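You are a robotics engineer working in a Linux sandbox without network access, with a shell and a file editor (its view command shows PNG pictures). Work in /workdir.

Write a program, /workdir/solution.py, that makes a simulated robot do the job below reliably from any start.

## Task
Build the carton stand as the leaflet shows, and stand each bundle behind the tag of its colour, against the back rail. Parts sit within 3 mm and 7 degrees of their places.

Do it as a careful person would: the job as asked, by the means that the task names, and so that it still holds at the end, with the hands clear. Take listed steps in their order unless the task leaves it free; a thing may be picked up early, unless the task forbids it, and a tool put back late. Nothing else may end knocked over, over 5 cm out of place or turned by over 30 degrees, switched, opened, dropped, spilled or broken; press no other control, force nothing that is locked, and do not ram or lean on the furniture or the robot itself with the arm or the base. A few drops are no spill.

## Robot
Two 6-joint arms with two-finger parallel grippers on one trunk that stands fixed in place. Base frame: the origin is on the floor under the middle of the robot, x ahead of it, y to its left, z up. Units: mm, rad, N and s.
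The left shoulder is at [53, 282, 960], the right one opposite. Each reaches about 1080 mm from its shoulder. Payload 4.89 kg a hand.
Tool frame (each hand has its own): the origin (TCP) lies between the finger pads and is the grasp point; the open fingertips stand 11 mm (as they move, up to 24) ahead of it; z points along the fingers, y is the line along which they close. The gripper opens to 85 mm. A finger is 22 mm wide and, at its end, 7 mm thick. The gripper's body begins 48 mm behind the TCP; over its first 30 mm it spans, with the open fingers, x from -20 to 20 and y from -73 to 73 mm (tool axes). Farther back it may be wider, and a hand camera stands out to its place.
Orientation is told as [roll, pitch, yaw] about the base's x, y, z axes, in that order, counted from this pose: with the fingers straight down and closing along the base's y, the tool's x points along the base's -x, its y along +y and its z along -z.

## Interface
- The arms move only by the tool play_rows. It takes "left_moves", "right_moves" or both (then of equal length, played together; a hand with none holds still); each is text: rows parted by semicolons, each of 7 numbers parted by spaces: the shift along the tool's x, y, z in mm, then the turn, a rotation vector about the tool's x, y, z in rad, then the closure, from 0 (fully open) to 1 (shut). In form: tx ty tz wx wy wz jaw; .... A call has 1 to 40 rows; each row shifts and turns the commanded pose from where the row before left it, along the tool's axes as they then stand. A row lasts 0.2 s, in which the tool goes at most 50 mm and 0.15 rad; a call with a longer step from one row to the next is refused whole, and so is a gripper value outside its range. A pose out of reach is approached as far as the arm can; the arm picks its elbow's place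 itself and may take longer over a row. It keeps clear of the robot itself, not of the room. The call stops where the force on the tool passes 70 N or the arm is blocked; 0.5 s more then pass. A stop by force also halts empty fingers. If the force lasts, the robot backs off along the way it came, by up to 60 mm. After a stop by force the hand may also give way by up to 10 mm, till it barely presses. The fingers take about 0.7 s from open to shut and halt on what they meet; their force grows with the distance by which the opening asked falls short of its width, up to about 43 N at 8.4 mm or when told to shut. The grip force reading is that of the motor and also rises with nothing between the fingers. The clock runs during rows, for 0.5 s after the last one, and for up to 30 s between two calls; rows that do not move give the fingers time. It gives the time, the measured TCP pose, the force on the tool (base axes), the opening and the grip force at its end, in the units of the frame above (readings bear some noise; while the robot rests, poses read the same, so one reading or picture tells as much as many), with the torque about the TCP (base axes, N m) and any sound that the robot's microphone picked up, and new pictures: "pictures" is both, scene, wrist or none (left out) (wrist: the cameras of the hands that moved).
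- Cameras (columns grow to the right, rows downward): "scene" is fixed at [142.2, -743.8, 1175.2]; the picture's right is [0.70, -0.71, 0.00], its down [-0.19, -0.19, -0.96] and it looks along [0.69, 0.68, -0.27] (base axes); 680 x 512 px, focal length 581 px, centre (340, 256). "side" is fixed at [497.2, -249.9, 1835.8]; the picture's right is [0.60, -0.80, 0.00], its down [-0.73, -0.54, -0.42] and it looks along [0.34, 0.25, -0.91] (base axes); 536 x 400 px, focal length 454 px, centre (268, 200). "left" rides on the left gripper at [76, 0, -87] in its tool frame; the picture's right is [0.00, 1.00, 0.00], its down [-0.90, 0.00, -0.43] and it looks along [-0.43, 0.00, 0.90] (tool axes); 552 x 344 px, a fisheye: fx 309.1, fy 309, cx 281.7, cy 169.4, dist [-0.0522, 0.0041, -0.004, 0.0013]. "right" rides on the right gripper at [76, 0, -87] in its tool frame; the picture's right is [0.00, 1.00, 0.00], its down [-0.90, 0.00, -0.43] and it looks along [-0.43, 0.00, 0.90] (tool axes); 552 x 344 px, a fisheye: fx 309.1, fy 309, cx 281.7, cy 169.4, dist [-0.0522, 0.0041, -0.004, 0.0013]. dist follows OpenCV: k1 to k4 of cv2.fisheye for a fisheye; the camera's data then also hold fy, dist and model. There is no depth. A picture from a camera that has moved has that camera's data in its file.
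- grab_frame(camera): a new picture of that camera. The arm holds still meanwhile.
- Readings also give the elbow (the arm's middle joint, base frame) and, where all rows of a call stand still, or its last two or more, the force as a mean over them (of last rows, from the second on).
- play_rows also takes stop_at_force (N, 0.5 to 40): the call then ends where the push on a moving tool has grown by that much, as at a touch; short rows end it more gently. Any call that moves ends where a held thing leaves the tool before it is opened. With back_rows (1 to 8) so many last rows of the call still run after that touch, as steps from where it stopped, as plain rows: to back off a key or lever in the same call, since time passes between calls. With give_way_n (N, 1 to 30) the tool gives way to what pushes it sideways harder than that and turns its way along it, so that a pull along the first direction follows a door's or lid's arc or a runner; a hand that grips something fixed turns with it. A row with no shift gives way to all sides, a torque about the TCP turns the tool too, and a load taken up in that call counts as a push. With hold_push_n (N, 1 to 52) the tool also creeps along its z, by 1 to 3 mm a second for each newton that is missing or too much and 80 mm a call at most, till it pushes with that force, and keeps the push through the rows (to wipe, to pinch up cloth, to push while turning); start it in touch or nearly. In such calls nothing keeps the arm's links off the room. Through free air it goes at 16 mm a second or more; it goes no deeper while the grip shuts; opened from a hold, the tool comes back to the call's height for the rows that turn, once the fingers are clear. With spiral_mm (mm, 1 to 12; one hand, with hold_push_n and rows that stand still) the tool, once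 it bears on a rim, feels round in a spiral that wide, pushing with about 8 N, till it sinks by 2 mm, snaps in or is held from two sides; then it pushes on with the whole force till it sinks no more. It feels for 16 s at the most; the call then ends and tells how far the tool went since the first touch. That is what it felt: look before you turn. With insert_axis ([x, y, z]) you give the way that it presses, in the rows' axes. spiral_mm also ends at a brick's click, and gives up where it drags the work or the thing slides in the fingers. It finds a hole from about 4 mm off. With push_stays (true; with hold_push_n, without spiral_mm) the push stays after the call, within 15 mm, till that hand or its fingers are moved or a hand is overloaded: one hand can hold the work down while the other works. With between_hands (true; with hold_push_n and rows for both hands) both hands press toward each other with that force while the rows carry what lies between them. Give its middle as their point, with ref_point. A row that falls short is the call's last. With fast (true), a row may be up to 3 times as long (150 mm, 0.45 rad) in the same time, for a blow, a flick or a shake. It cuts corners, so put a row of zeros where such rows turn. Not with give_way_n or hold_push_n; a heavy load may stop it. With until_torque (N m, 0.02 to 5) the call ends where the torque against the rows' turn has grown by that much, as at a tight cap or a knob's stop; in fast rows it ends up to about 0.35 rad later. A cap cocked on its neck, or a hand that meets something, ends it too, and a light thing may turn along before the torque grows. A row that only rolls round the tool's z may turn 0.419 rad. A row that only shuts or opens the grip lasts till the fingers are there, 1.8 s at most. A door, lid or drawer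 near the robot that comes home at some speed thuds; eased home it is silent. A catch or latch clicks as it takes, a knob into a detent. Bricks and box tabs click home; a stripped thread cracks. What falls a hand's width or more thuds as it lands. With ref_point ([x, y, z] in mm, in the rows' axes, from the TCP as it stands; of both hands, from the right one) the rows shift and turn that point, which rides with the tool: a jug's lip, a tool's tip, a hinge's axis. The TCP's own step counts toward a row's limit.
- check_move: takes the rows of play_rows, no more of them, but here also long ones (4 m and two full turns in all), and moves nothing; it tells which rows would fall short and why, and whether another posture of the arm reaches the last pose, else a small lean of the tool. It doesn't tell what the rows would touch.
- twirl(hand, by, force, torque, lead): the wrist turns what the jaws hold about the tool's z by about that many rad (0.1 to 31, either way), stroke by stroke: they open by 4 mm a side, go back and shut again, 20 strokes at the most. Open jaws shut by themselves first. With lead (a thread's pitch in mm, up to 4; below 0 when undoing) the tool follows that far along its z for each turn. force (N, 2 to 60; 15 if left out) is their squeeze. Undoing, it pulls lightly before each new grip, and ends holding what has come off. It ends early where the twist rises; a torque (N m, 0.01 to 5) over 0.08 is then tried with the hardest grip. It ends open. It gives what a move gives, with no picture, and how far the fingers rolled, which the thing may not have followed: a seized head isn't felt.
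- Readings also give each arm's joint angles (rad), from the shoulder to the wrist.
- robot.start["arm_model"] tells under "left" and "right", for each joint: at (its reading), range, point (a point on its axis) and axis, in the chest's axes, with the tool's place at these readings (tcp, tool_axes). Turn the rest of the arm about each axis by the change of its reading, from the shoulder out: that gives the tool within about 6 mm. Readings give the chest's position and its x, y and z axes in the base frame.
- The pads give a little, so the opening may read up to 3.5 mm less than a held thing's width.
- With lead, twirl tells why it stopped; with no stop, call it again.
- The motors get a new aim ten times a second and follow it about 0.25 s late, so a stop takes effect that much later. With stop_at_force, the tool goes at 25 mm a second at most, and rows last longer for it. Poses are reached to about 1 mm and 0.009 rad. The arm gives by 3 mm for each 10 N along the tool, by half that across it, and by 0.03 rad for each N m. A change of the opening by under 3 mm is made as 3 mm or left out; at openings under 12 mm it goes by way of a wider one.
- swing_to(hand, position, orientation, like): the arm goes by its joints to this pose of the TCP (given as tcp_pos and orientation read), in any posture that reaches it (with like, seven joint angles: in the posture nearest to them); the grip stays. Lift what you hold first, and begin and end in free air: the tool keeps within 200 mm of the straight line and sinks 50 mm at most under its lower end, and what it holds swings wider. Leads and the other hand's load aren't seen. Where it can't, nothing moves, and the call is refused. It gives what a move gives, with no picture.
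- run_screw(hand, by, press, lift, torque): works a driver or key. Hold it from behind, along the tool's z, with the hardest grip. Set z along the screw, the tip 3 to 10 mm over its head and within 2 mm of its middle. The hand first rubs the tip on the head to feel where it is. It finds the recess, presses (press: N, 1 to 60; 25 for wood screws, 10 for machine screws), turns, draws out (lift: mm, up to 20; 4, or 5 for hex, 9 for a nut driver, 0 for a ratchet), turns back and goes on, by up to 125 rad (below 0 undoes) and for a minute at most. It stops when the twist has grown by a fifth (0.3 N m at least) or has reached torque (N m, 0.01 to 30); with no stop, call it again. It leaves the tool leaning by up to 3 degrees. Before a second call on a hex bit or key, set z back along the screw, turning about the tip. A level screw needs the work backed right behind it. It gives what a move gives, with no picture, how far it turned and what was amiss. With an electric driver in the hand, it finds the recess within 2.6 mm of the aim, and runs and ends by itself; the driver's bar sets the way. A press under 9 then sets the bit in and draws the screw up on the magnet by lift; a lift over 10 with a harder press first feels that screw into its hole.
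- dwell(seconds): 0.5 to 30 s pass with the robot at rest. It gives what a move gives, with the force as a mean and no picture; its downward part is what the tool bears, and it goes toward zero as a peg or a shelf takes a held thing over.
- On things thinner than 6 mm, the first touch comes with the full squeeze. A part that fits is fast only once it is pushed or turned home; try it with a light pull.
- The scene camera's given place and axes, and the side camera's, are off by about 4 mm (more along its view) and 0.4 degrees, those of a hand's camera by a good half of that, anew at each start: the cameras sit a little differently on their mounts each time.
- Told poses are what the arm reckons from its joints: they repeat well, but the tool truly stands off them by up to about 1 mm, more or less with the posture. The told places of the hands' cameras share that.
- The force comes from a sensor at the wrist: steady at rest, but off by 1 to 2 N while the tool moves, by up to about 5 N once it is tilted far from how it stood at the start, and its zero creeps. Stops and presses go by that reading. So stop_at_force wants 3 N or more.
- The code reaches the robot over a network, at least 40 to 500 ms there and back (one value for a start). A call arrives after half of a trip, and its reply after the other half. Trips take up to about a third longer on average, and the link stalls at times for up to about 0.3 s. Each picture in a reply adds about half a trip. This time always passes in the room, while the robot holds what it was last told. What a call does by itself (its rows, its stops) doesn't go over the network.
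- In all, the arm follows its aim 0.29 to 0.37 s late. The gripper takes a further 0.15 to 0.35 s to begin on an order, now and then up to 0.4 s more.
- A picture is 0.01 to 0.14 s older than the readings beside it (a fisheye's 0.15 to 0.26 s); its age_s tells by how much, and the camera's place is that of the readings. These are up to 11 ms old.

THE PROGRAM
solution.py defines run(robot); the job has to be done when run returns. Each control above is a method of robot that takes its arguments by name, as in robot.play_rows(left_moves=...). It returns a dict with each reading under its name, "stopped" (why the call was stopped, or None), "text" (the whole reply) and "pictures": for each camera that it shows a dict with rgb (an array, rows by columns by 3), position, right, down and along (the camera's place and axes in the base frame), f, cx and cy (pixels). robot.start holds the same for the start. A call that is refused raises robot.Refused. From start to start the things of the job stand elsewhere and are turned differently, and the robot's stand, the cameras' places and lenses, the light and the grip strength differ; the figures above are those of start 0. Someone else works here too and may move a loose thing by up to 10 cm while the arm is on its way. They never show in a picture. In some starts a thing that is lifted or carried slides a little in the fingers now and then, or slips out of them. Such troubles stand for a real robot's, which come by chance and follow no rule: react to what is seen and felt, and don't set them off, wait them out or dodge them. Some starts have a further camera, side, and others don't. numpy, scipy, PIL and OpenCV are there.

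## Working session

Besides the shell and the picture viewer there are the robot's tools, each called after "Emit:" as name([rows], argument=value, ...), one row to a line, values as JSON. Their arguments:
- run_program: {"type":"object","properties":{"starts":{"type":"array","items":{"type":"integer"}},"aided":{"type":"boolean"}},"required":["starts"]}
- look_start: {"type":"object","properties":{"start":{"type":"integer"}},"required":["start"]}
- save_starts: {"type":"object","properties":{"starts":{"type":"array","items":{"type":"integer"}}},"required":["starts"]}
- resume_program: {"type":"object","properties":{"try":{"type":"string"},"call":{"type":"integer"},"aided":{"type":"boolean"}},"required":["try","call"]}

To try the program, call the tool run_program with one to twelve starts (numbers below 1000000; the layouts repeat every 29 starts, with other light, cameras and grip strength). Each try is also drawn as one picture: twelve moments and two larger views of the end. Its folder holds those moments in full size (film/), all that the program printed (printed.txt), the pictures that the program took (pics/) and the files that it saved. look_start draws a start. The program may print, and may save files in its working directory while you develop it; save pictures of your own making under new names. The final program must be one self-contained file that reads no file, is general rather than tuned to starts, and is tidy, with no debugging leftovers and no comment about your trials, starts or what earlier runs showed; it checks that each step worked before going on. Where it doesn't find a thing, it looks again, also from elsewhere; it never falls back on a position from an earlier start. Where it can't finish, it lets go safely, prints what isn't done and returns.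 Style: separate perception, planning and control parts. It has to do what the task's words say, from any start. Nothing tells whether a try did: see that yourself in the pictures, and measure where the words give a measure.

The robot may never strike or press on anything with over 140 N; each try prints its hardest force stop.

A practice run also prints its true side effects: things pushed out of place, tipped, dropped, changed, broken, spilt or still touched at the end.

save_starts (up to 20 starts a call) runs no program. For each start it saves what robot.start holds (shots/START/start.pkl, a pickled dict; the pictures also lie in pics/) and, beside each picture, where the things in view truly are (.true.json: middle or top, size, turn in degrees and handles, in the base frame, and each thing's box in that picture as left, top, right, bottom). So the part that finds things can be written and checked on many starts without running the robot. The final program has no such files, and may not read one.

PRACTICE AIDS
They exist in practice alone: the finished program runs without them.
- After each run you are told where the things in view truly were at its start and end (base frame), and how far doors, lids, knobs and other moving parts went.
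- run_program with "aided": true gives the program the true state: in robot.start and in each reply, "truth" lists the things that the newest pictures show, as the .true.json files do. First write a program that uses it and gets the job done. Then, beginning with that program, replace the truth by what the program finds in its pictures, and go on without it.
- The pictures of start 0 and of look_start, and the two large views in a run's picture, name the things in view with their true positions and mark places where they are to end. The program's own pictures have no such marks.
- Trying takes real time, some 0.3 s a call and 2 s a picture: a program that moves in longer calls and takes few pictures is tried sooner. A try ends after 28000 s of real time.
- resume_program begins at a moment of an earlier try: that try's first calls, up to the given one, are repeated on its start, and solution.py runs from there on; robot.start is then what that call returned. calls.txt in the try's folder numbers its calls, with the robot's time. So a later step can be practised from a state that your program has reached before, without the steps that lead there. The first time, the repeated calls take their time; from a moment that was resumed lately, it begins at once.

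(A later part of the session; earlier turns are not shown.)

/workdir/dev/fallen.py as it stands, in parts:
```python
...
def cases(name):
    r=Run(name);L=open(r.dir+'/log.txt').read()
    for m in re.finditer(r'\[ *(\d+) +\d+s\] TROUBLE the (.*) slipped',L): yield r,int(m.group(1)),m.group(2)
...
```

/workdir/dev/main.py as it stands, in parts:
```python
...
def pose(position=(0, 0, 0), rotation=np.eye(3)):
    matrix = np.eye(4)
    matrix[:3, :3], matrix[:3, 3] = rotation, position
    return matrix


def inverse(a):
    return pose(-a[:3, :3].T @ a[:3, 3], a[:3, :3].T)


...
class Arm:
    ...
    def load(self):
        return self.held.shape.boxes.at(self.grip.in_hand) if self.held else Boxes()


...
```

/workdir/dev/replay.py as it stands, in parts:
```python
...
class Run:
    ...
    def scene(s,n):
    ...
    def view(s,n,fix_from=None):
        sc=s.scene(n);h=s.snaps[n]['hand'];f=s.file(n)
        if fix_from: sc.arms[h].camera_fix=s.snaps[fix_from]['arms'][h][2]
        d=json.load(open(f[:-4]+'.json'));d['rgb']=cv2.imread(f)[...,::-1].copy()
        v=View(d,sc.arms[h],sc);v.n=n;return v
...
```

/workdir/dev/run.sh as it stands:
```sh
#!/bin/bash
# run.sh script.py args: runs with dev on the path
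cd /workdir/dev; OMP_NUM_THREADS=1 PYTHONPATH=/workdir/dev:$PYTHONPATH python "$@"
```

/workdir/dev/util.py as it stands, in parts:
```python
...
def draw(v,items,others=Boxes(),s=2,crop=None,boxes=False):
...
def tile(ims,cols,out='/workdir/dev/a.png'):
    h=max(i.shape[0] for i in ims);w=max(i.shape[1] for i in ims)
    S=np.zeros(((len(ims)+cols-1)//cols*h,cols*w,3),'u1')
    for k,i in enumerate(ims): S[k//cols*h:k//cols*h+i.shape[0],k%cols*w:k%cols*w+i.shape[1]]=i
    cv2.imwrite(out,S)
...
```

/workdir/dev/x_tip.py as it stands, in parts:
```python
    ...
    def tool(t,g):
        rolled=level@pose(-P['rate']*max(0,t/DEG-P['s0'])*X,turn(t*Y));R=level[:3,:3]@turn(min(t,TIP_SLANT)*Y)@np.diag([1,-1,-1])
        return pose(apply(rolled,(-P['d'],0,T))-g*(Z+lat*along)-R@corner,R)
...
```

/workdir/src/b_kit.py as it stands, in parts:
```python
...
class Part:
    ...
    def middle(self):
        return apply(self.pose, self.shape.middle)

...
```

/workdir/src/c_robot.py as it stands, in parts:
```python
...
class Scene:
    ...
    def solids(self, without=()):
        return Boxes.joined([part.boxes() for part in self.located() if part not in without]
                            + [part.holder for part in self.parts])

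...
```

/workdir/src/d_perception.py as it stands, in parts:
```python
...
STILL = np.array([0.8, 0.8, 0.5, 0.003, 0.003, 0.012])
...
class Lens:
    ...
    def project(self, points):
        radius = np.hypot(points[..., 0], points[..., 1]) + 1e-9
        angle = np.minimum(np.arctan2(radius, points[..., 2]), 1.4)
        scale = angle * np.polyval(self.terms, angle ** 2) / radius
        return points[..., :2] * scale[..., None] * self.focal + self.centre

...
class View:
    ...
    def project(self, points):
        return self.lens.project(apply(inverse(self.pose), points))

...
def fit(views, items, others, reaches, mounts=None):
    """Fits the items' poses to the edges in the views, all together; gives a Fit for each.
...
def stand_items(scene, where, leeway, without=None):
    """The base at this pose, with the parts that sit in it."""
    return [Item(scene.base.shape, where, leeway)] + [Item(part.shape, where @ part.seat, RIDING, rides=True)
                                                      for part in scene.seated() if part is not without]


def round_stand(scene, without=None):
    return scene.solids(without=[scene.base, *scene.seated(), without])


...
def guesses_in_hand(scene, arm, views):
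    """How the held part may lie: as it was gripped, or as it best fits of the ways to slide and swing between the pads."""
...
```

```bash
cd /workdir/dev; cat > /tmp/t.py <<'EOF'
from replay import *
import re
r=Run('041_start71')
for a,b in ((149,150),(161,162),(176,177),(193,194),(204,205),(215,216),(227,228)):
    sc=r.scene(b); vs=[r.view(a),r.view(b)]
    arm=sc.arms['left']; p=arm.held
    for v in vs: v.scene=sc
    for name,views in (('both',vs),('own',vs[:1])):
        item,reaches=next(guesses_in_hand(sc,arm,views))
        f=fit(views,stand_items(sc,sc.base.pose,STILL,p)+[item],round_stand(sc,p),reaches)
        rel=inverse(arm.tool)@sc.base.pose@inverse(f[0].pose)@f[-1].pose
        print(a,name,'stand %.2f part %.2f n %d'%(f[0].support,f[-1].support,f[-1].count),np.round(rel[:3,3],2), np.round((sc.base.pose@inverse(f[0].pose)@f[-1].pose)[:3,3]-arm.tool[:3,3],2))
EOF
./run.sh /tmp/t.py; cat ../src/b_kit.py | sed -n 1,185p
```

```text
149 both stand 0.98 part 0.58 n 67 [ 6.73 -0.3  52.95] [ -0.41  -2.49 -53.31]
149 own stand 1.00 part 1.00 n 47 [ 6.84 -0.31 52.82] [ -0.42  -2.37 -53.21]
161 both stand 0.93 part 0.58 n 80 [ 6.49 -0.26 52.55] [ -0.    -2.66 -52.88]
161 own stand 1.00 part 1.00 n 48 [ 6.41 -0.25 52.64] [  0.01  -2.74 -52.96]
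176 both stand 0.97 part 0.47 n 87 [ 7.95  0.17 50.74] [  0.16  -5.36 -51.08]
176 own stand 1.00 part 0.75 n 60 [ 7.79  0.16 50.95] [  0.15  -5.57 -51.24]
193 both stand 0.98 part 0.54 n 63 [ 6.97 -0.01 51.85] [  0.36  -1.22 -52.31]
193 own stand 1.00 part 1.00 n 47 [ 6.9  -0.02 51.96] [  0.35  -1.31 -52.4 ]
204 both stand 0.95 part 0.57 n 64 [ 6.73 -0.2  51.89] [  0.18  -1.47 -52.31]
204 own stand 1.00 part 1.00 n 46 [ 6.68 -0.21 51.98] [  0.17  -1.52 -52.39]
215 both stand 0.91 part 0.59 n 89 [ 6.47 -0.25 52.39] [  0.14  -1.91 -52.76]
215 own stand 1.00 part 1.00 n 46 [ 6.7  -0.23 52.08] [  0.15  -1.63 -52.48]
227 both stand 0.95 part 0.98 n 65 [ 6.43 -0.05 52.23] [  0.12  -1.55 -52.6 ]
227 own stand 1.00 part 1.00 n 47 [ 6.64 -0.07 51.92] [  0.1   -1.3  -52.33]
# ---- The kit -------------------------------------------------------------------------
# Each part's origin is the middle of its foot, the base's the middle of its top. As built,
# x points from the tags to the back rail, y to the left and z up.

BASE_HALF, BASE_THICKNESS = 125.0, 22.0
HOLE_ROWS, HOLE_COLUMNS, HOLE_RADIUS, HOLE_DEPTH = (-20.0, 70.0), (104.0, 52.0, 0.0, -52.0, -104.0), 3.4, 20.0
SLOT_ROW, SLOT_HALF, SLOT_DEPTH = -106.0, (3.5, 17.5), 20.0
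PIN_ROW, PIN_OFFSET, PIN_RADIUS, PIN_HEIGHT = 112.0, 80.0, 4.0, 18.0
HOOP_HALF_SPAN, HOOP_BAR, HOOP_BEND, WIRE_RADIUS = 45.0, 83.0, 14.0, 2.8
RAIL_SIZE, RAIL_HOLE_RADIUS = (18.0, 240.0, 28.0), 4.5
TAG_SIZE, TAG_ROUNDING, LETTER_HEIGHT = (6.0, 34.0, 50.0), 3.0, 35.0
BUNDLE_THICKNESS, BAND_AT, BAND_WIDTH = 34.0, 0.28, 22.0
BAYS = {"green": 78.0, "blue": 26.0, "orange": -26.0, "red": -78.0}
BUNDLE_SIZES = {"green": (125.0, 100.0), "blue": (145.0, 110.0), "orange": (165.0, 122.0), "red": (185.0, 136.0)}
ENTRY_DEPTH = {"hoop": HOLE_DEPTH, "rail": PIN_HEIGHT, "tag": SLOT_DEPTH, "bundle": 0.0}
HOLDER_FLOOR = 4.0  # over the board: where hoops and tags stand in their holders
HOLDER_PIECES = {"hoop": (-65, 65, -25, 25, -HOLDER_FLOOR, 20), "tag": (-24, 24, -32, 32, -HOLDER_FLOOR, 14)}
AT_PLACE, TOLERANCE = (8.0, 10 * DEG), (2.1, 5.5 * DEG)  # how near a part is that sits at its place, and in it
TALLEST = 160.0  # nothing of the kit stands higher over the board

FLAT, WIRE, TIP = range(3)


class Shape:
    """What a part looks like: boxes for its body, and points on the edges that a camera can see."""

    def __init__(self, kind, tint, boxes):
        self.kind, self.tint, self.boxes = kind, tint, boxes
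        self.faces, self.wires, self._samples = [], [], []

    def _edge(self, point, along, outward, normal=(0, 0, 0), beside=(0, 0, 0), form=FLAT, tint=None, depth=np.inf):
        """An edge point of a face with this normal, which reaches depth back from it and may go on into a face beside."""
        self._samples.append((point, along, outward, normal, beside, form, tint or self.tint, depth))

    def rectangle(self, centre, half_a, half_b, folds=(False, False), opening=False, tint=None, spacing=4.0):
        """A face of the part's tint, or an opening in one; its normal is half_a x half_b.

        folds tells, for the sides at +-half_a and +-half_b, whether the tint goes on round the corner.
        """
        centre, normal = np.array(centre, float), unit(np.cross(half_a, half_b))
        corners = centre + np.array([half_a + half_b, half_a - half_b, -half_a - half_b, half_b - half_a])
        if not opening:
            self.faces.append((corners, normal))
        for out, along, fold in ((half_a, half_b, folds[0]), (half_b, half_a, folds[1])):
            count = max(2, round(2 * np.linalg.norm(along) / spacing))
            for side, step in itertools.product((1, -1), (np.arange(count) + 0.5) * 2 / count - 1):
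                outward = side * unit(out)
                self._edge(centre + side * out + step * along, unit(along), -outward if opening else outward,
                           normal, outward * fold, tint=tint, depth=2 * np.linalg.norm(out))

    def hole(self, centre, radius, normal=Z, tint=None):
        angles = np.arange(10) * 2 * np.pi / 10
        spokes = np.outer(np.cos(angles), X) + np.outer(np.sin(angles), Y)
        for spoke in spokes:
            self._edge(centre + radius * spoke, np.cross(normal, spoke), -spoke, normal, tint=tint, depth=2 * radius)

    def block(self, centre, half, band=False, spacing=4.0):
        """A box in the part's tint; a band has no ends along x and no underside."""
        for axis, side in ((1, 1), (1, -1), (2, 1)) if band else itertools.product(range(3), (1, -1)):
            a, b = (axis + 1) % 3, (axis + 2) % 3
            folds = tuple(not (band and k == 0) for k in (a, b))
            self.rectangle(centre + side * half[axis] * np.eye(3)[axis], side * half[a] * np.eye(3)[a],
                           half[b] * np.eye(3)[b], folds, spacing=spacing)

    def wire(self, path, spacing=4.0):
        """A round wire along the path, with round ends."""
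        for a, b in zip(path, path[1:]):
            self.wires.append(np.array([a, b]))
            count = max(1, round(np.linalg.norm(b - a) / spacing))
            for side, step in itertools.product((1, -1), (np.arange(count) + 0.5) / count):
                self._edge(a + step * (b - a), side * unit(b - a), (0, 0, 0), form=WIRE)
        for end, inner in ((path[0], path[1]), (path[-1], path[-2])):
            for _ in range(3):
                self._edge(end, (0, 0, 0), unit(end - inner), form=TIP)

    def round_off(self, is_corner):
        self._samples = [sample for sample in self._samples if not is_corner(sample[0])]

    def finished(self):
        columns = [np.array(column) for column in zip(*self._samples)]
        self.points, self.along, self.outward, self.normals, self.beside, self.forms, self.tints, self.depths = columns
        corners = self.boxes.corners().reshape(-1, 3)
        self.middle = (corners.min(0) + corners.max(0)) / 2
        return self


def standing_box(size):
    return Boxes(Z * size[2] / 2, np.array(size) / 2)


def base_shape():
    pins = [(PIN_ROW - PIN_RADIUS, PIN_ROW + PIN_RADIUS, y - PIN_RADIUS, y + PIN_RADIUS, 0, PIN_HEIGHT)
            for y in (PIN_OFFSET, -PIN_OFFSET)]
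    plate = (-BASE_HALF, BASE_HALF, -BASE_HALF, BASE_HALF, -BASE_THICKNESS, 0)
    shape = Shape("base", "yellow", Boxes.spanning(plate, *pins))
    shape.rectangle((0, 0, 0), BASE_HALF * X, BASE_HALF * Y, spacing=12.0)
    for x, y in itertools.product(HOLE_ROWS, HOLE_COLUMNS):
        shape.hole(np.array([x, y, 0]), HOLE_RADIUS, tint="bright")
    for y in BAYS.values():
        shape.rectangle((SLOT_ROW, y, 0), SLOT_HALF[0] * X, SLOT_HALF[1] * Y, opening=True, tint="bright", spacing=5.0)
    return shape.finished()


def hoop_shape():
    bar, r = HOOP_BAR, WIRE_RADIUS
    half = [np.array([HOOP_HALF_SPAN, 0, 3.0])]
    for angle in np.linspace(0, np.pi / 2, 5):
        half.append(np.array([HOOP_HALF_SPAN - HOOP_BEND * (1 - np.cos(angle)), 0, bar - HOOP_BEND * (1 - np.sin(angle))]))
    path = half + [point * [-1, 1, 1] for point in half[::-1]]
    outline = [path[0] - r * Z, path[1], path[5], path[6], path[10], path[11] - r * Z]
    shape = Shape("hoop", "dark", Boxes.joined(Boxes.bar(a, b, Y, 2 * r, 2 * r) for a, b in zip(outline, outline[1:])))
    shape.wire(path)
    return shape.finished()


def rail_shape():
    shape = Shape("rail", "grey", standing_box(RAIL_SIZE))
    shape.block(Z * RAIL_SIZE[2] / 2, np.array(RAIL_SIZE) / 2, spacing=6.0)
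    for y, (z, normal) in itertools.product((PIN_OFFSET, -PIN_OFFSET), ((RAIL_SIZE[2], Z), (0, -Z))):
        shape.hole(np.array([0, y, z]), RAIL_HOLE_RADIUS, normal, tint="bright")
    return shape.finished()


def tag_shape(colour):
    shape, half = Shape("tag", colour, standing_box(TAG_SIZE)), np.array(TAG_SIZE) / 2
    shape.block(Z * half[2], half, spacing=2.0)
    shape.round_off(lambda point: (abs(point - Z * half[2]) > half - TAG_ROUNDING)[1:].all())
    return shape.finished()


def bundle_shape(colour):
    length, height = BUNDLE_SIZES[colour]
    shape = Shape("bundle", colour, standing_box((length, BUNDLE_THICKNESS, height)))
    for side in (1, -1):
        shape.block(np.array([side * BAND_AT * length, 0, height / 2]),
                    np.array([BAND_WIDTH, BUNDLE_THICKNESS, height]) / 2, band=True)
    return shape.finished()


class Part:
    """One thing of the kit and where it was last seen."""

    def __init__(self, name, shape, places=()):
        self.name, self.shape, self.kind = name, shape, shape.kind
        self.places = places  # where the leaflet lets it go, in the base's frame
        self.pose = None
        self.seat = None  # its pose in the base's frame, while it sits in one of its places
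        self.goal = None  # the place that it is being taken to
        self.picked_at = None  # its pose when it was last taken up
        self.lost_at = None  # the spot at which it went missing
        self.holder = Boxes()  # the piece of the holder that it stands or stood in

    def boxes(self):
        return self.shape.boxes.at(self.pose)

    def middle(self):
        return apply(self.pose, self.shape.middle)

    def lose(self):
        self.lost_at, self.pose, self.seat = self.middle(), None, None

    def in_place(self):
        """Whether it stands in one of its places; what has sunk right down at its holes, pins or slot can only be in them."""
        twists = [twist_between(place, self.seat) for place in self.places
                  if self.seat is not None and close(place, self.seat, *AT_PLACE)]
        return any((twist[2] if ENTRY_DEPTH[self.kind] else np.linalg.norm(twist[:3])) < TOLERANCE[0]
                   and np.linalg.norm(twist[3:]) < TOLERANCE[1] for twist in twists)


def either_way(position):
    return [pose(position), pose(position, turn(np.pi * Z))]


def kit_parts():
    """The base, and the parts of each further step of the leaflet."""
    hole_pairs = [place for y in HOLE_COLUMNS for place in either_way((np.mean(HOLE_ROWS), y, -HOLE_DEPTH))]
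    hoops = [Part(f"hoop {n + 1}", hoop_shape(), hole_pairs) for n in range(len(HOLE_COLUMNS))]
    rail = Part("back rail", rail_shape(), either_way((PIN_ROW, 0, 0)))
    tags = [Part(f"{colour} tag", tag_shape(colour), either_way((SLOT_ROW, y, -SLOT_DEPTH))) for colour, y in BAYS.items()]
    bundles = [Part(f"{colour} bundle", bundle_shape(colour),
                    either_way((PIN_ROW - (RAIL_SIZE[0] + BUNDLE_SIZES[colour][0]) / 2, y, 0)))
               for colour, y in BAYS.items()]
    return Part("base", base_shape()), hoops, rail, tags, bundles
```

```bash
cd /workdir; ls runs/041_start66; python - <<'EOF'
import json,glob
f=sorted(glob.glob('/workdir/shots/8/pics/*side*.true.json')+glob.glob('/workdir/shots/8/pics/*scene*.true.json'))[0]
print(json.dumps(json.load(open(f)))[:1500])
EOF
```

```text
calls.txt
film
film.png
log.txt
pics
printed.txt
snaps.pkl
solution.py
{"time_s": 0.0, "things": [{"name": "stand base", "centre": [894.0, -127.0, 778.0], "size": [250.0, 250.0, 40.0], "yaw": -90.0, "tilt": 0, "foot_top_z": [758.0, 798.0], "box": [286, 248, 459, 343]}, {"name": "wire hoop", "centre": [913.0, 233.0, 805.0], "size": [6.0, 98.0, 86.0], "yaw": -90.0, "tilt": 0, "foot_top_z": [762.0, 848.0], "box": [227, 335, 278, 383]}, {"name": "wire hoop", "centre": [913.0, 188.0, 805.0], "size": [6.0, 98.0, 86.0], "yaw": -90.0, "tilt": 0, "foot_top_z": [762.0, 848.0], "box": [245, 322, 294, 368]}, {"name": "wire hoop", "centre": [913.0, 143.0, 805.0], "size": [6.0, 98.0, 86.0], "yaw": -90.0, "tilt": 0, "foot_top_z": [762.0, 848.0], "box": [261, 310, 310, 354]}, {"name": "wire hoop", "centre": [913.0, 98.0, 805.0], "size": [6.0, 98.0, 86.0], "yaw": -90.0, "tilt": 0, "foot_top_z": [762.0, 848.0], "box": [277, 298, 325, 341]}, {"name": "wire hoop", "centre": [914.0, 53.0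, 805.0], "size": [6.0, 98.0, 86.0], "yaw": -90.0, "tilt": 0, "foot_top_z": [762.0, 848.0], "box": [292, 287, 339, 329]}, {"name": "back rail", "centre": [729.0, -127.0, 772.0], "size": [240.0, 18.0, 28.0], "yaw": -90.0, "tilt": 0, "foot_top_z": [758.0, 786.0], "box": [420, 278, 482, 350]}, {"name": "green size tag", "centre": [783.0, 110.0, 787.0], "size": [34.0, 6.0, 50.0], "yaw": -90.0, "tilt": 0, "foot_top_z": [762.0, 812.0], "box": [356, 341, 370, 371]}, {"name": "green-banded bundle", "centre": [885.0, -368.0, 808.0], "size": [34.0, 125.0, 100.0], "yaw": -90.0, "tilt": 0, "foot
```

```bash
cd /workdir/dev; cat > /tmp/t.py <<'EOF'
from replay import *
r=Run('041_start71')
ims=[]
for n in (150,162,177,194,205,216):
    sc=r.scene(n);v=r.view(n);p=sc.arms['left'].held
    im=draw(v,[(p.shape,p.pose)],sc.solids(without=[p]),s=5)
    c=(v.project(p.middle()[None])[0]*5).astype(int)
    im=cv2.copyMakeBorder(im,250,250,250,250,0)
    ims.append(im[c[1]:c[1]+500,c[0]:c[0]+500].copy())
tile(ims,3)
EOF
./run.sh /tmp/t.py; grep -n "def watching_poses" -B2 -A40 ../src/e_planning.py; grep -n "def boxes" -B30 -A20 ../src/c_robot.py
```

```text
551-
552-
553:def watching_poses(scene, watcher, part, passing):
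554-    """Poses from which the free hand sees both the base and the part, best first.
555-
556-    They leave the other hand room to go through the passing poses.
557-    """
558-    worker, base = scene.other(watcher), scene.base
559-    swept = [berth(worker.hand, tool, worker.gap, CLEAR) for tool in (worker.tool, *passing)]
560-    space = Space(watcher.hand, scene.solids(), scene.fence, *swept)
561-    before_part = Boxes.joined([scene.solids(without=[part]), worker.boxes()])
562-    before_base = Boxes.joined([scene.solids(without=[base]), worker.boxes()])
563-    own = knowledge(worker, worker.tool, part.shape, part.pose, scene.solids(without=[part]))
564-
565-    def badness(tool):
566-        of_part = knowledge(watcher, tool, part.shape, part.pose, before_part)
567-        of_base = knowledge(watcher, tool, base.shape, base.pose, before_base)
568-        return 4 * doubt(own + of_part, FREE) + doubt(of_part, FREE) + 4 * doubt(of_base, RESTING)
569-
570-    target = apply(part.pose, part.shape.middle / 2)
571-    return best_viewpoints(scene, space, watcher, [watcher.tool, *viewpoints(watcher.hand, target, (200, 260, 330))], badness)
572-
573-
60-                                 (-15, 15, s * (inner + 1), s * (inner + 31), tip - 54, tip - 42)),
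61-                  Boxes.bar((0, s * (inner + 26), tip - 47), (0, s * elbow_y, elbow_z), X, 27, 12),
62-                  Boxes.bar((0, s * (inner + 8), tip - 52), (0, s * 13, -77), X, 39, 13),
63-                  Boxes.bar((0, s * (elbow_y + 6), elbow_z), (0, s * 30, -84), X, 27, 16)]
64-    parts += [Boxes.spanning((-19, 19, -26, 26, -103, -49), (-19, 19, -42, 42, -103, -70),
65-                             (-36, 36, -36, 36, -160, -103), (-55, -31, -19, 19, -121, -84)),
66-              Boxes.bar((38, 0, -123), (70, 0, -109), Y, 16, 9),
67-              Boxes([0, 0, -12], [20, 13, 13]).at(CAMERA_ON_TOOL)]
68-    return Boxes.joined(parts)
69-
70-
71-def body_boxes(hand, tool, gap, with_camera=True):
72-    gripper = gripper_boxes(round(gap))
73-    gripper = gripper if with_camera else gripper.only(slice(0, -2))
74-    return Boxes.joined([gripper.at(tool), arm_boxes(hand, tool)])
75-
76-
77-# in_hand is the part's pose in the tool frame. site lies in the part, between the pads, its y along the closing
78-# line. A grip that skims is for a thin part that lies flat: the fingertips go down to what it lies on.
79-Grip = namedtuple("Grip", "in_hand width site skims cost")
80-
81-
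82-class Arm:
83-    """Where an arm stands, what it holds and how its camera truly sits on it."""
84-
85-    def __init__(self, hand):
86-        self.hand, self.tool, self.gap, self.force = hand, None, FULL_GAP, np.zeros(3)
87-        self.held, self.grip = None, None
88-        self.lens, self.camera_fix = None, np.eye(4)
89-
90:    def boxes(self, with_camera=True):
91-        return body_boxes(self.hand, self.tool, self.gap, with_camera)
92-
93-    def load(self):
94-        return self.held.shape.boxes.at(self.grip.in_hand) if self.held else Boxes()
95-
96-
97-# ---- The scene -----------------------------------------------------------------------
98-
99-SHUNNED = 5.0  # the cost of going again where something went wrong
100-NOWHERE = np.outer((1, -1), (np.inf, np.inf))  # the least and the greatest x and y of nothing
101-CLUTTER = 55.0  # the height of the small things that lie beside the kit
102-
103-
104-class Scene:
105-    """All that is known of the bench: the parts, the arms and the room that is left alone."""
106-
107-    def __init__(self):
108-        self.arms = {hand: Arm(hand) for hand in HANDS}
109-        self.base, self.hoops, self.rail, self.tags, self.bundles = kit_parts()
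110-        self.parts = [self.base, *self.hoops, self.rail, *self.tags, *self.bundles]
```

View /workdir/dev/a.png

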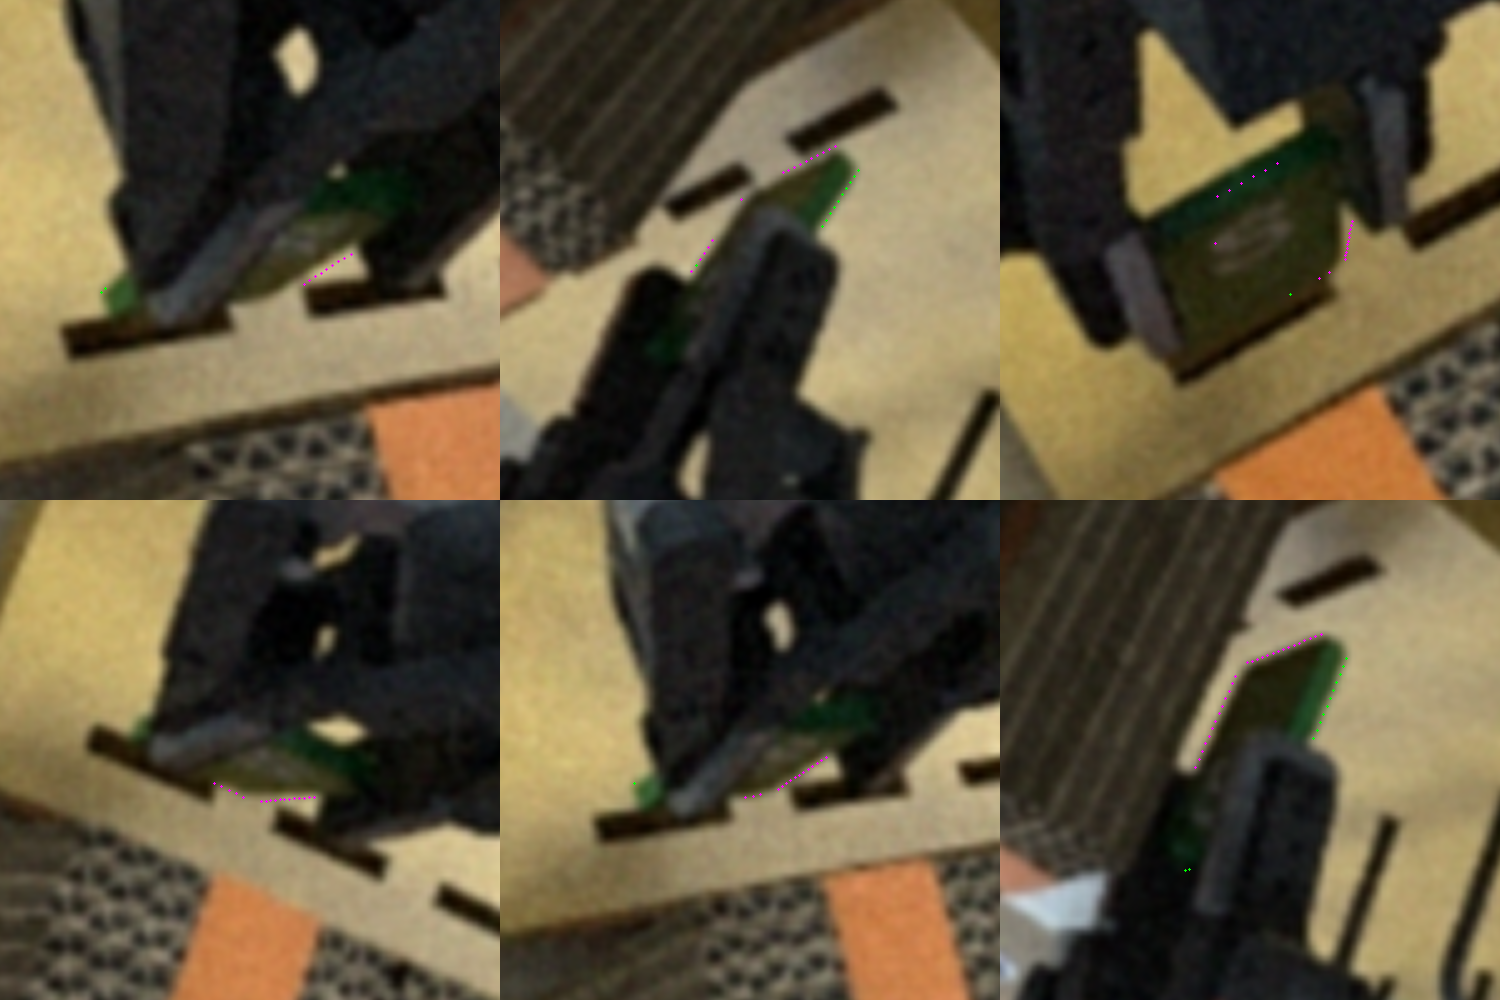

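```bash
cd /workdir; for r in runs/019_* runs/020_* runs/021_* runs/041_*; do grep -H "LOWER FAILED\|TROUBLE" $r/log.txt | cut -c1-150; done | sed 's/runs\///;s/\/log.txt//'
```

```text
019_start26:[166   415s] LOWER FAILED blue tag
019_start28:[ 57   145s] TROUBLE the hoop 4 slipped out of the left hand
019_start28:[180   413s] LOWER FAILED green tag
019_start28:[264   620s] TROUBLE the red bundle slipped out of the right hand
019_start29:[148   370s] TROUBLE the back rail slipped out of the right hand
019_start29:[209   510s] TROUBLE the blue tag slipped out of the left hand
019_start29:[306   753s] TROUBLE the red bundle slipped out of the right hand
019_start29:[358   886s] LOWER FAILED green bundle
019_start32:[ 92   209s] TROUBLE the hoop 3 slipped out of the left hand
019_start34:[ 59   147s] TROUBLE not found: green tag, blue tag, orange tag, red tag, green bundle
019_start34:[130   320s] TROUBLE the hoop 2 slipped out of the left hand
019_start34:[245   618s] TROUBLE the orange tag slipped out of the right hand
019_start34:[278   696s] TROUBLE the orange tag was not seen in the hand, over the stand
019_start34:[288   725s] TROUBLE the left arm did not get there: it fell short
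019_start34:[299   758s] TROUBLE the left arm did not get there: it fell short
019_start34:[311   789s] TROUBLE the orange tag was not seen in the hand, over the stand
019_start36:[164   337s] TROUBLE the blue tag slipped out of the left hand
019_start36:[189   385s] TROUBLE the blue tag is no longer where it was
019_start36:[244   506s] TROUBLE no hand gets the blue tag to its place
019_start36:[258   533s] TROUBLE no hand gets the blue tag to its place
019_start36:[270   552s] TROUBLE no hand gets the blue tag to its place
019_start36:[282   570s] TROUBLE no hand gets the blue tag to its place
019_start36:[294   589s] TROUBLE no hand gets the blue tag to its place
019_start36:[306   607s] TROUBLE no hand gets the blue tag to its place
019_start36:[318   626s] TROUBLE no hand gets the blue tag to its place
019_start36:[330   645s] TROUBLE no hand gets the blue tag to its place
019_start37:[249   559s] LOWER FAILED red bundle
020_start38:[100   260s] LOWER FAILED hoop 1
020_start38:[106   287s] LOWER FAILED hoop 1
020_start39:[ 57   141s] TROUBLE the hoop 3 slipped out of the left hand
020_start39:[171   408s] TROUBLE the green tag slipped out of the left hand
020_start42:[ 59   140s] TROUBLE the hoop 4 slipped out of the left hand
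020_start42:[179   434s] LOWER FAILED back rail
020_start42:[199   478s] TROUBLE the green tag was not seen in the hand, over the stand
020_start42:[296   736s] TROUBLE the orange bundle slipped out of the left hand
020_start43:[166   331s] TROUBLE the blue tag slipped out of the left hand
020_start46:[132   304s] LOWER FAILED back rail
021_start51:[131   344s] TROUBLE the back rail slipped out of the right hand
021_start52:[ 41   102s] TROUBLE the hoop 5 slipped out of the left hand
021_start52:[ 77   192s] LOWER FAILED hoop 5
021_start52:[171   408s] LOWER FAILED back rail
021_start54:[ 40   111s] TROUBLE the hoop 5 slipped out of the right hand
021_start54:[292   788s] TROUBLE the blue bundle slipped out of the right hand
021_start54:[313   836s] TROUBLE no hand gets the blue bundle to its place
021_start54:[325   864s] TROUBLE no hand gets the blue bundle to its place
021_start54:[337   890s] TROUBLE no hand gets the blue bundle to its place
021_start54:[349   914s] TROUBLE no hand gets the blue bundle to its place
021_start54:[361   940s] TROUBLE no hand gets the blue bundle to its place
021_start54:[373   964s] TROUBLE no hand gets the blue bundle to its place
021_start54:[385   989s] TROUBLE no hand gets the blue bundle to its place
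021_start55:[163   345s] TROUBLE the blue tag slipped out of the left hand
021_start55:[285   615s] LOWER FAILED green bundle
021_start59:[ 78   186s] TROUBLE the hoop 1 slipped out of the left hand
021_start59:[122   280s] TROUBLE the hoop 5 slipped out of the left hand
021_start60:[161   374s] TROUBLE the blue tag slipped out of the left hand
041_start62:[237   528s] LOWER FAILED red bundle
041_start65:[165   355s] LOWER FAILED blue tag
041_start66:[ 71   160s] TROUBLE the hoop 4 slipped out of the right hand
041_start66:[118   262s] TROUBLE the hoop 2 slipped out of the left hand
041_start69:[ 60   142s] TROUBLE the hoop 4 slipped out of the right hand
041_start69:[253   574s] LOWER FAILED red bundle
041_start70:[152   361s] LOWER FAILED green tag
041_start70:[240   567s] LOWER FAILED red bundle
041_start71:[150   370s] TROUBLE the green tag was not seen in the hand, over the stand
041_start71:[162   398s] TROUBLE the green tag was not seen in the hand, over the stand
041_start71:[177   429s] TROUBLE the green tag was not seen in the hand, over the stand
041_start71:[194   469s] TROUBLE the green tag was not seen in the hand, over the stand
041_start71:[205   494s] TROUBLE the green tag was not seen in the hand, over the stand
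041_start71:[216   517s] TROUBLE the green tag was not seen in the hand, over the stand
041_start72:[ 57   131s] TROUBLE the hoop 3 slipped out of the left hand
041_start72:[210   465s] LOWER FAILED orange tag
```

```bash
cd /workdir; show(){ grep -n "LOWER FAILED" runs/$1/log.txt | grep "$2" | head -1 | cut -d: -f1 | while read n; do echo "== $1"; sed -n "$((n-8)),$((n+9))p" runs/$1/log.txt | grep -v "fit base" | cut -c1-175; done; }; show 041_start65 tag; show 041_start70 tag; show 041_start72 tag; show 041_start62 bundle; show 041_start69 bundle;  show 041_start70 bundle
```

```text
== 041_start65
[163   348s]    fit tag blue [162, 163] sup 0.80 n 100 moved [-0.46  7.83 -4.48 23.52  0.71 -0.02] to [695.2   47.8  800.56]
[163   348s]    fit tag blue [162, 163] sup 0.79 n 77 moved [  0.49  -5.53  -4.22 -23.97  -1.61  -0.04] to [695.64  50.1  800.81]
[163   348s]    fit tag blue [162, 163] sup 0.77 n 100 moved [-0.35  8.31  5.37 23.8   0.64  0.  ] to [695.31  48.28 800.41]
[163   348s]    fit tag blue [162, 163] sup 0.78 n 102 moved [-0.18  7.83 14.94 22.28  0.52  0.01] to [695.48  47.8  799.97]
[163   348s]    fit tag blue [162, 163] sup 0.79 n 77 moved [-0.3   1.01  1.15  0.99 -0.05  0.12] to [695.04  49.95 801.61]
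[164   352s]    play left 4 {'stop_at_force': 8} at [696.5  46.8 850.4] err [-0.34  0.15  0.2  -0.06 -0.14  0.02] F [-0.1  1.   0.8] gap 6.1 26.3  
[165   355s]    play left 21 {'stop_at_force': 6} at [696.4  46.  834.1] err [-0.44 -0.65 22.79 -0.06 -0.14  0.02] F [0.3 1.5 1.8] gap 6.1 25.8 stopped in row 12 (left hand): 
[165   355s] LOWER FAILED blue tag
[166   357s]    play left 5  at [696.7  46.7 852.8] err [-0.14  0.05 -0.51 -0.06 -0.14  0.02] F [ 0.6  1.1 -0.6] gap 6.1 25.6  
[168   357s]    fit tag blue [167, 168] sup 0.85 n 78 moved [ 0.05  0.28 -0.18  0.32  0.07  0.  ] to [696.12  48.19 799.25]
[168   357s]    fit tag blue [167, 168] sup 0.79 n 78 moved [ 0.3  -0.9  -1.46 -0.46  0.02 -0.1 ] to [696.37  47.01 797.98]
[168   357s]    fit tag blue [167, 168] sup 0.79 n 78 moved [ 0.26 -0.92 -9.15 -0.63  0.07 -0.1 ] to [696.32  46.99 798.29]
[168   357s]    fit tag blue [167, 168] sup 0.85 n 78 moved [  0.66  -9.11  -2.42 -12.02  -0.47  -0.09] to [696.42  47.75 798.  ]
[168   357s]    fit tag blue [167, 168] sup 0.85 n 78 moved [-0.07  7.02 -2.42 10.67  0.5  -0.13] to [696.31  45.99 798.01]
[168   357s]    fit tag blue [167, 168] sup 0.78 n 79 moved [ 0.36 -0.87  8.15 -0.29 -0.05 -0.08] to [696.46  47.05 797.59]
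[168   357s]    fit tag blue [167, 168] sup 0.86 n 77 moved [ -0.09   7.1  -10.2   10.82   0.53  -0.13] to [696.27  46.07 798.24]
== 041_start70
[150   354s]    fit tag green [149, 150] sup 0.82 n 72 moved [  0.53 -17.18  16.44 -10.34  -0.08   0.03] to [744.21 -63.24 797.48]
[150   354s]    fit tag green [149, 150] sup 0.86 n 72 moved [-0.02 -1.   17.64 11.44  0.61 -0.03] to [744.25 -64.95 798.68]
[150   354s]    fit tag green [149, 150] sup 0.79 n 71 moved [-0.26  2.49 17.46 -9.08  0.07  0.04] to [744.07 -63.56 798.5 ]
[150   354s]    fit tag green [149, 150] sup 0.88 n 72 moved [-0.34  7.63 15.39 23.78  1.   -0.09] to [744.21 -65.2  799.52]
[150   354s]    fit tag green [149, 150] sup 0.93 n 69 moved [-0.32  0.39  1.88  0.35  0.08  0.08] to [743.72 -63.65 802.15]
[151   358s]    play left 4 {'stop_at_force': 8} at [743.  -64.3 849.7] err [-0.86  0.23  0.4   0.16 -0.08  0.15] F [ 0.3 -1.  -0.4] gap 5.9 35.1  
[152   361s]    play left 21 {'stop_at_force': 6} at [743.7 -64.  831. ] err [-0.16  0.53 20.6   0.39 -0.07  0.21] F [-0.2  1.1 -0.4] gap 5.9 35.2 stopped in row 13 (left hand
[152   361s] LOWER FAILED green tag
[153   363s]    play left 6  at [743.9 -65.7 852.7] err [ 0.04 -1.17  0.3  -0.24  0.14 -0.31] F [ 0.1 -1.  -0.3] gap 5.9 35.5  
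[155   363s]    fit tag green [154, 155] sup 0.93 n 70 moved [-0.26 -0.   -0.04 -0.1  -0.02  0.01] to [743.38 -65.8  800.47]
[156   366s]    play left 4 {'stop_at_force': 8} at [744.1 -66.5 848.1] err [ 0.04 -1.71  0.4  -0.36  0.12 -0.31] F [ 0.  -0.7 -0.6] gap 5.9 35.2  
[157   368s]    play left 20 {'stop_at_force': 6} at [744.7 -66.7 834.3] err [ 0.64 -1.91 23.75 -0.48  0.12 -0.31] F [-0.2 -1.   0.3] gap 5.9 35.3 stopped in row 11 (left hand
[158   376s]    play left 3 {'hold_push_n': 10, 'spiral_mm': 4, 'insert_axis': [0.029995500202495654, -0.00499772934481193, 0.9995375393995954]} at [743.3 -63.5 814.7] err [ -
[159   378s]    play left 3  at [743.3 -63.5 814.8] err [0.  0.  0.1 0.  0.  0. ] F [ 0.3 -0.9 -0.4] gap 23.9 0.1  
[160   380s]    play left 8  at [743.5 -63.6 864.3] err [ 0.2 -0.1 -0.4  0.   0.   0. ] F [ 0.  -0.8 -0.6] gap 23.9 0.1  
== 041_start72
[204   450s]    play right 8 {'stop_at_force': 15} at [729.9 145.4 846.4] err [ 0.13 -0.18 -0.41 -0.    0.11  0.12] F [-0.6 -0.5  0.2] gap 6.0 38.2  
[204   450s] PUT  orange tag    right cost  1.5 site [ 0.  0. 41.] w 6 tilt  0 roll  -72 str 663 room 9.0 open 24 lean 0 cpu 0.0
[205   455s]    play right 18  at [735.8 -53.5 854.9] err [ 0.8   0.07  0.09 -0.29 -0.17  0.21] F [-0.5 -0.7  0.1] gap 6.0 38.5  
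[206   460s]    play left 20  at [618.2  13.2 911.5] err [-0.56 -0.74  0.01 -0.04  0.04 -0.01] F [-0.2 -1.2  0.2] gap 23.9 0.0  
[208   460s]    fit tag orange [207, 208] sup 1.00 n 100 moved [-0.36  0.46  1.05 -0.    0.41 -0.01] to [735.71 -53.31 801.8 ]
[209   462s]    play right 4 {'stop_at_force': 8} at [735.6 -53.7 850.6] err [ 0.78  0.12  0.6   0.04 -0.2   0.18] F [-0.3 -0.7 -0.1] gap 6.0 38.3  
[210   465s]    play right 21 {'stop_at_force': 6} at [735.6 -53.5 834.4] err [ 0.78  0.32 22.53  0.04 -0.2   0.18] F [ 0.2 -0.6  1.3] gap 6.0 38.5 stopped in row 12 (right ha
[210   465s] LOWER FAILED orange tag
[211   467s]    play right 5  at [734.9 -54.  853.7] err [ 0.08 -0.18 -0.17 -0.19  0.15 -0.22] F [-0.1 -0.4  0. ] gap 6.0 38.3  
[213   467s]    fit tag orange [212, 213] sup 0.99 n 100 moved [ 0.08  0.16  0.19  0.2  -0.04  0.01] to [734.9  -53.61 800.58]
[214   469s]    play right 4 {'stop_at_force': 8} at [734.9 -54.1 848.9] err [ 0.18 -0.46  0.2   0.06  0.1  -0.21] F [-0.4 -0.3  0. ] gap 6.0 38.5  
[215   474s]    play right 20 {'stop_at_force': 6} at [734.8 -53.9 814.4] err [ 0.08 -0.26  2.47  0.18  0.1  -0.1 ] F [-1.2 -1.2  3.7] gap 6.0 38.6  
[216   476s]    play right 3  at [734.9 -53.9 812.4] err [ 0.18 -0.26  0.47  0.18  0.1  -0.1 ] F [-0.2 -0.2  0.3] gap 23.9 0.1  
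[217   478s]    play right 8  at [734.3 -54.1 862.6] err [-0.42 -0.46  0.67  0.18  0.1  -0.1 ] F [-0.2 -0.3 -0.1] gap 23.9 0.2  
[219   478s]    fit tag orange [218, 219] sup 1.00 n 74 moved [ 0.09 -0.05  0.32  0.14  0.23 -0.23] to [734.91 -53.37 760.89]
== 041_start62
[231   517s]    play right 3  at [ 887.8 -388.3  892.9] err [-0.16  0.2   0.27  0.39  0.1   0.51] F [ 0.7 -0.8 -0.2] gap 34.1 17.8  
[232   519s]    play right 6 {'stop_at_force': 15} at [ 887.9 -388.2  912.7] err [-0.06  0.3   0.07  0.39  0.21  0.51] F [ 1.  -0.4 -2.3] gap 34.1 17.2  
[232   519s] PUT  red bundle    right cost  5.4 site [  0.   0. 123.] w34 tilt 10 roll    7 str 754 room 2.2 open 39 lean 0 cpu 0.0
[233   524s]    play right 21  at [ 902.8 -159.1  995.8] err [-1.07  0.6   1.17  0.39  0.1   0.38] F [ 0.9  0.4 -2. ] gap 34.1 18.1  
[234   526s]    play left 5  at [ 876.3   26.2 1036.4] err [ 0.69  0.45 -0.82 -0.01  0.17 -0.04] F [ 1.7 -1.8  0. ] gap 24.0 0.0  
[236   526s]    fit bundle red [235, 236] sup 1.00 n 196 moved [ 0.55 -1.23  0.25 -0.49 -0.14 -0.29] to [ 904.85 -159.35  861.  ]
[237   528s]    play right 19 {'stop_at_force': 5} at [ 899.7 -158.6  980.1] err [-0.1   0.38 63.66  0.01  0.02  0.17] F [ 0.5 -0.1 -2.2] gap 34.1 17.8 stopped in row 7 (right
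[237   528s] LOWER FAILED red bundle
[238   530s]    play right 4  at [ 903.6 -159.3  993.8] err [-0.2  -0.41 -0.64  0.01  0.02  0.17] F [ 0.8 -0.7 -2.1] gap 34.1 18.0  
[240   530s]    fit bundle red [239, 240] sup 1.00 n 197 moved [ 0.26  0.    0.32 -0.14 -0.05 -0.07] to [ 905.93 -159.72  859.35]
[241   535s]    play right 19 {'stop_at_force': 5} at [ 900.  -158.3  915.3] err [ 0.13  0.73 -0.88 -0.01 -0.09  0.1 ] F [ 0.9 -0.6 -1.7] gap 34.1 17.8  
[242   536s]    play right 6 {'stop_at_force': 4} at [ 904.4 -158.8  915.2] err [ 0.03  0.14 -0.98 -0.01  0.03  0.1 ] F [-0.9  0.3 -1.5] gap 34.1 17.6  
[243   538s]    play right 5 {'stop_at_force': 5} at [ 904.1 -158.6  915. ] err [-0.27  0.34  2.32 -0.01 -0.09 -0.01] F [-0.1 -0.2 -1.5] gap 34.1 17.8 stopped in row 4 (right 
[244   540s]    play right 3  at [ 904.1 -158.6  915. ] err [0. 0. 0. 0. 0. 0.] F [ 0.2 -0.4 -0.8] gap 39.1 0.1  
[245   542s]    play right 8  at [ 896.2 -158.6  963.6] err [ 0.78  0.2  -0.64  0.    0.    0.  ] F [ 0.1 -0.2 -1.1] gap 39.1 0.1  
== 041_start69
[246   559s] PUT  red bundle    right cost  6.3 site [  0.   0. 123.] w34 tilt  0 roll    6 str 780 room 1.9 open 39 lean 0 cpu 0.0
[247   564s]    play right 21  at [ 897.2 -197.4  995.6] err [ 1.29  0.49  0.27  0.17  0.11 -0.05] F [-0.7 -0.3 -1.1] gap 33.6 19.0  
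[248   566s]    play left 5  at [882.  -56.3 984.3] err [-0.09  0.28  0.36 -0.3   0.01  0.13] F [-0.9 -2.9  0.8] gap 24.0 0.1  
[250   566s]    fit bundle red [249, 250] sup 1.00 n 168 moved [-0.34 -0.69  0.09 -0.47 -0.07 -0.1 ] to [ 896.86 -197.78  860.75]
[251   572s]    play right 20 {'stop_at_force': 5} at [ 892.3 -197.3  918.9] err [ 0.02  0.86  1.64 -0.25 -0.   -0.11] F [-0.2 -0.2  3.4] gap 33.6 19.3  
[252   573s]    play right 6 {'stop_at_force': 4} at [ 893.1 -197.3  918.9] err [-3.68  0.85  1.64 -0.25 -0.   -0.11] F [-1.2 -0.5  1.3] gap 33.6 19.0 stopped in row 3 (right 
[253   574s]    play right 5 {'stop_at_force': 5} at [ 893.  -197.2  918.8] err [-0.1   0.1   3.4  -0.06  0.    0.  ] F [-0.2 -0.6 -0.1] gap 33.6 18.8 stopped in row 4 (right 
[253   574s] LOWER FAILED red bundle
[254   578s]    play right 17  at [ 896.6 -198.5  995.3] err [ 0.32 -0.35  0.04  0.16  0.29 -0.11] F [-0.6 -0.2 -1.2] gap 33.6 19.7  
[256   578s]    fit bundle red [255, 256] sup 0.54 n 166 moved [-0.13  0.48 -1.82  0.12 -0.05 -0.05] to [ 895.56 -197.43  858.42]
[256   578s]    fit bundle red [255, 256] sup 1.00 n 170 moved [-0.04  0.51 -3.33  0.18 -0.01  0.07] to [ 895.64 -197.41  856.91]
[256   578s]    fit bundle red [255, 256] sup 1.00 n 170 moved [-0.12  0.1  -0.02  0.03  0.05 -0.01] to [ 895.52 -197.3   856.9 ]
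[257   584s]    play right 19 {'stop_at_force': 5} at [ 892.4 -197.7  920.1] err [ 0.72  0.22 -0.85  0.14  0.28 -0.02] F [-0.5 -0.5 -0.8] gap 33.6 19.0  
[258   586s]    play right 6 {'stop_at_force': 4} at [ 896.5 -197.5  920.5] err [ 0.32  0.42 -0.45  0.14  0.28 -0.02] F [-0.6 -0.8 -1.6] gap 33.6 19.3  
[259   588s]    play right 5 {'stop_at_force': 5} at [ 896.6 -197.4  918.8] err [ 0.42  0.52  1.35  0.03  0.16 -0.02] F [-1.2 -0.8  0.3] gap 33.6 19.7 stopped in row 5 (right 
== 041_start70
[234   552s]    play right 3  at [ 853.3 -445.9  893.9] err [ 0.25 -0.39  0.56  0.   -0.11 -0.15] F [0.5 0.7 0.3] gap 33.5 20.5  
[235   554s]    play right 6 {'stop_at_force': 15} at [ 853.6 -446.   913.3] err [ 0.55 -0.49 -0.04  0.   -0.   -0.15] F [ 0.8  0.4 -1.2] gap 33.5 20.9  
[235   554s] PUT  red bundle    right cost  5.6 site [  0.   0. 123.] w34 tilt  0 roll    3 str 747 room 2.2 open 39 lean 0 cpu 0.0
[236   559s]    play right 21  at [ 866.4 -216.1  994.8] err [ 0.18  0.47 -0.54 -0.    0.   -0.15] F [-0.1  0.8 -1.1] gap 33.5 21.6  
[237   562s]    play left 5  at [ 837.1  -32.8 1035.9] err [-0.18 -0.8  -0.14  0.05  0.28  0.12] F [-2.2 -1.3 -0.2] gap 23.9 0.1  
[239   562s]    fit bundle red [238, 239] sup 1.00 n 173 moved [-0.01 -0.69  0.67  0.09 -0.01  0.03] to [ 866.29 -216.79  860.33]
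[240   567s]    play right 20 {'stop_at_force': 5} at [ 862.6 -216.3  920.1] err [ 0.39 -0.73  3.32  0.09 -0.13 -0.14] F [-0.2  0.7  0. ] gap 33.5 20.9 stopped in row 20 (righ
[240   567s] LOWER FAILED red bundle
[241   571s]    play right 16  at [ 865.9 -216.3  995.2] err [-0.31 -0.86  0.42  0.08 -0.01 -0.14] F [ 0.6  0.5 -1.6] gap 33.5 20.6  
[243   571s]    fit bundle red [242, 243] sup 0.68 n 171 moved [-0.35 -0.45 -2.13 -0.23 -0.1  -0.12] to [ 865.55 -217.44  858.49]
[243   571s]    fit bundle red [242, 243] sup 0.99 n 186 moved [-0.26 -0.77 -4.71 -0.37 -0.02 -0.15] to [ 865.63 -217.76  855.91]
[243   571s]    fit bundle red [242, 243] sup 1.00 n 185 moved [-0.24  0.06 -0.03  0.02  0.1  -0.02] to [ 865.4  -217.7   855.88]
[244   576s]    play right 18 {'stop_at_force': 5} at [ 862.3 -216.4  922. ] err [-0.1  -0.35  0.1  -0.23  0.11  0.11] F [-0.1  0.2 -1.1] gap 33.5 20.6  
[245   578s]    play right 6 {'stop_at_force': 4} at [ 866.5 -216.2  921.6] err [-0.4  -0.3  -0.3  -0.23  0.11  0.11] F [-0.3  0.9 -1.1] gap 33.5 21.5  
[246   580s]    play right 5 {'stop_at_force': 5} at [ 866.4 -216.2  920. ] err [-0.5  -0.3   1.6  -0.23 -0.    0.11] F [-0.2  0.5  2.5] gap 33.5 21.2  
```

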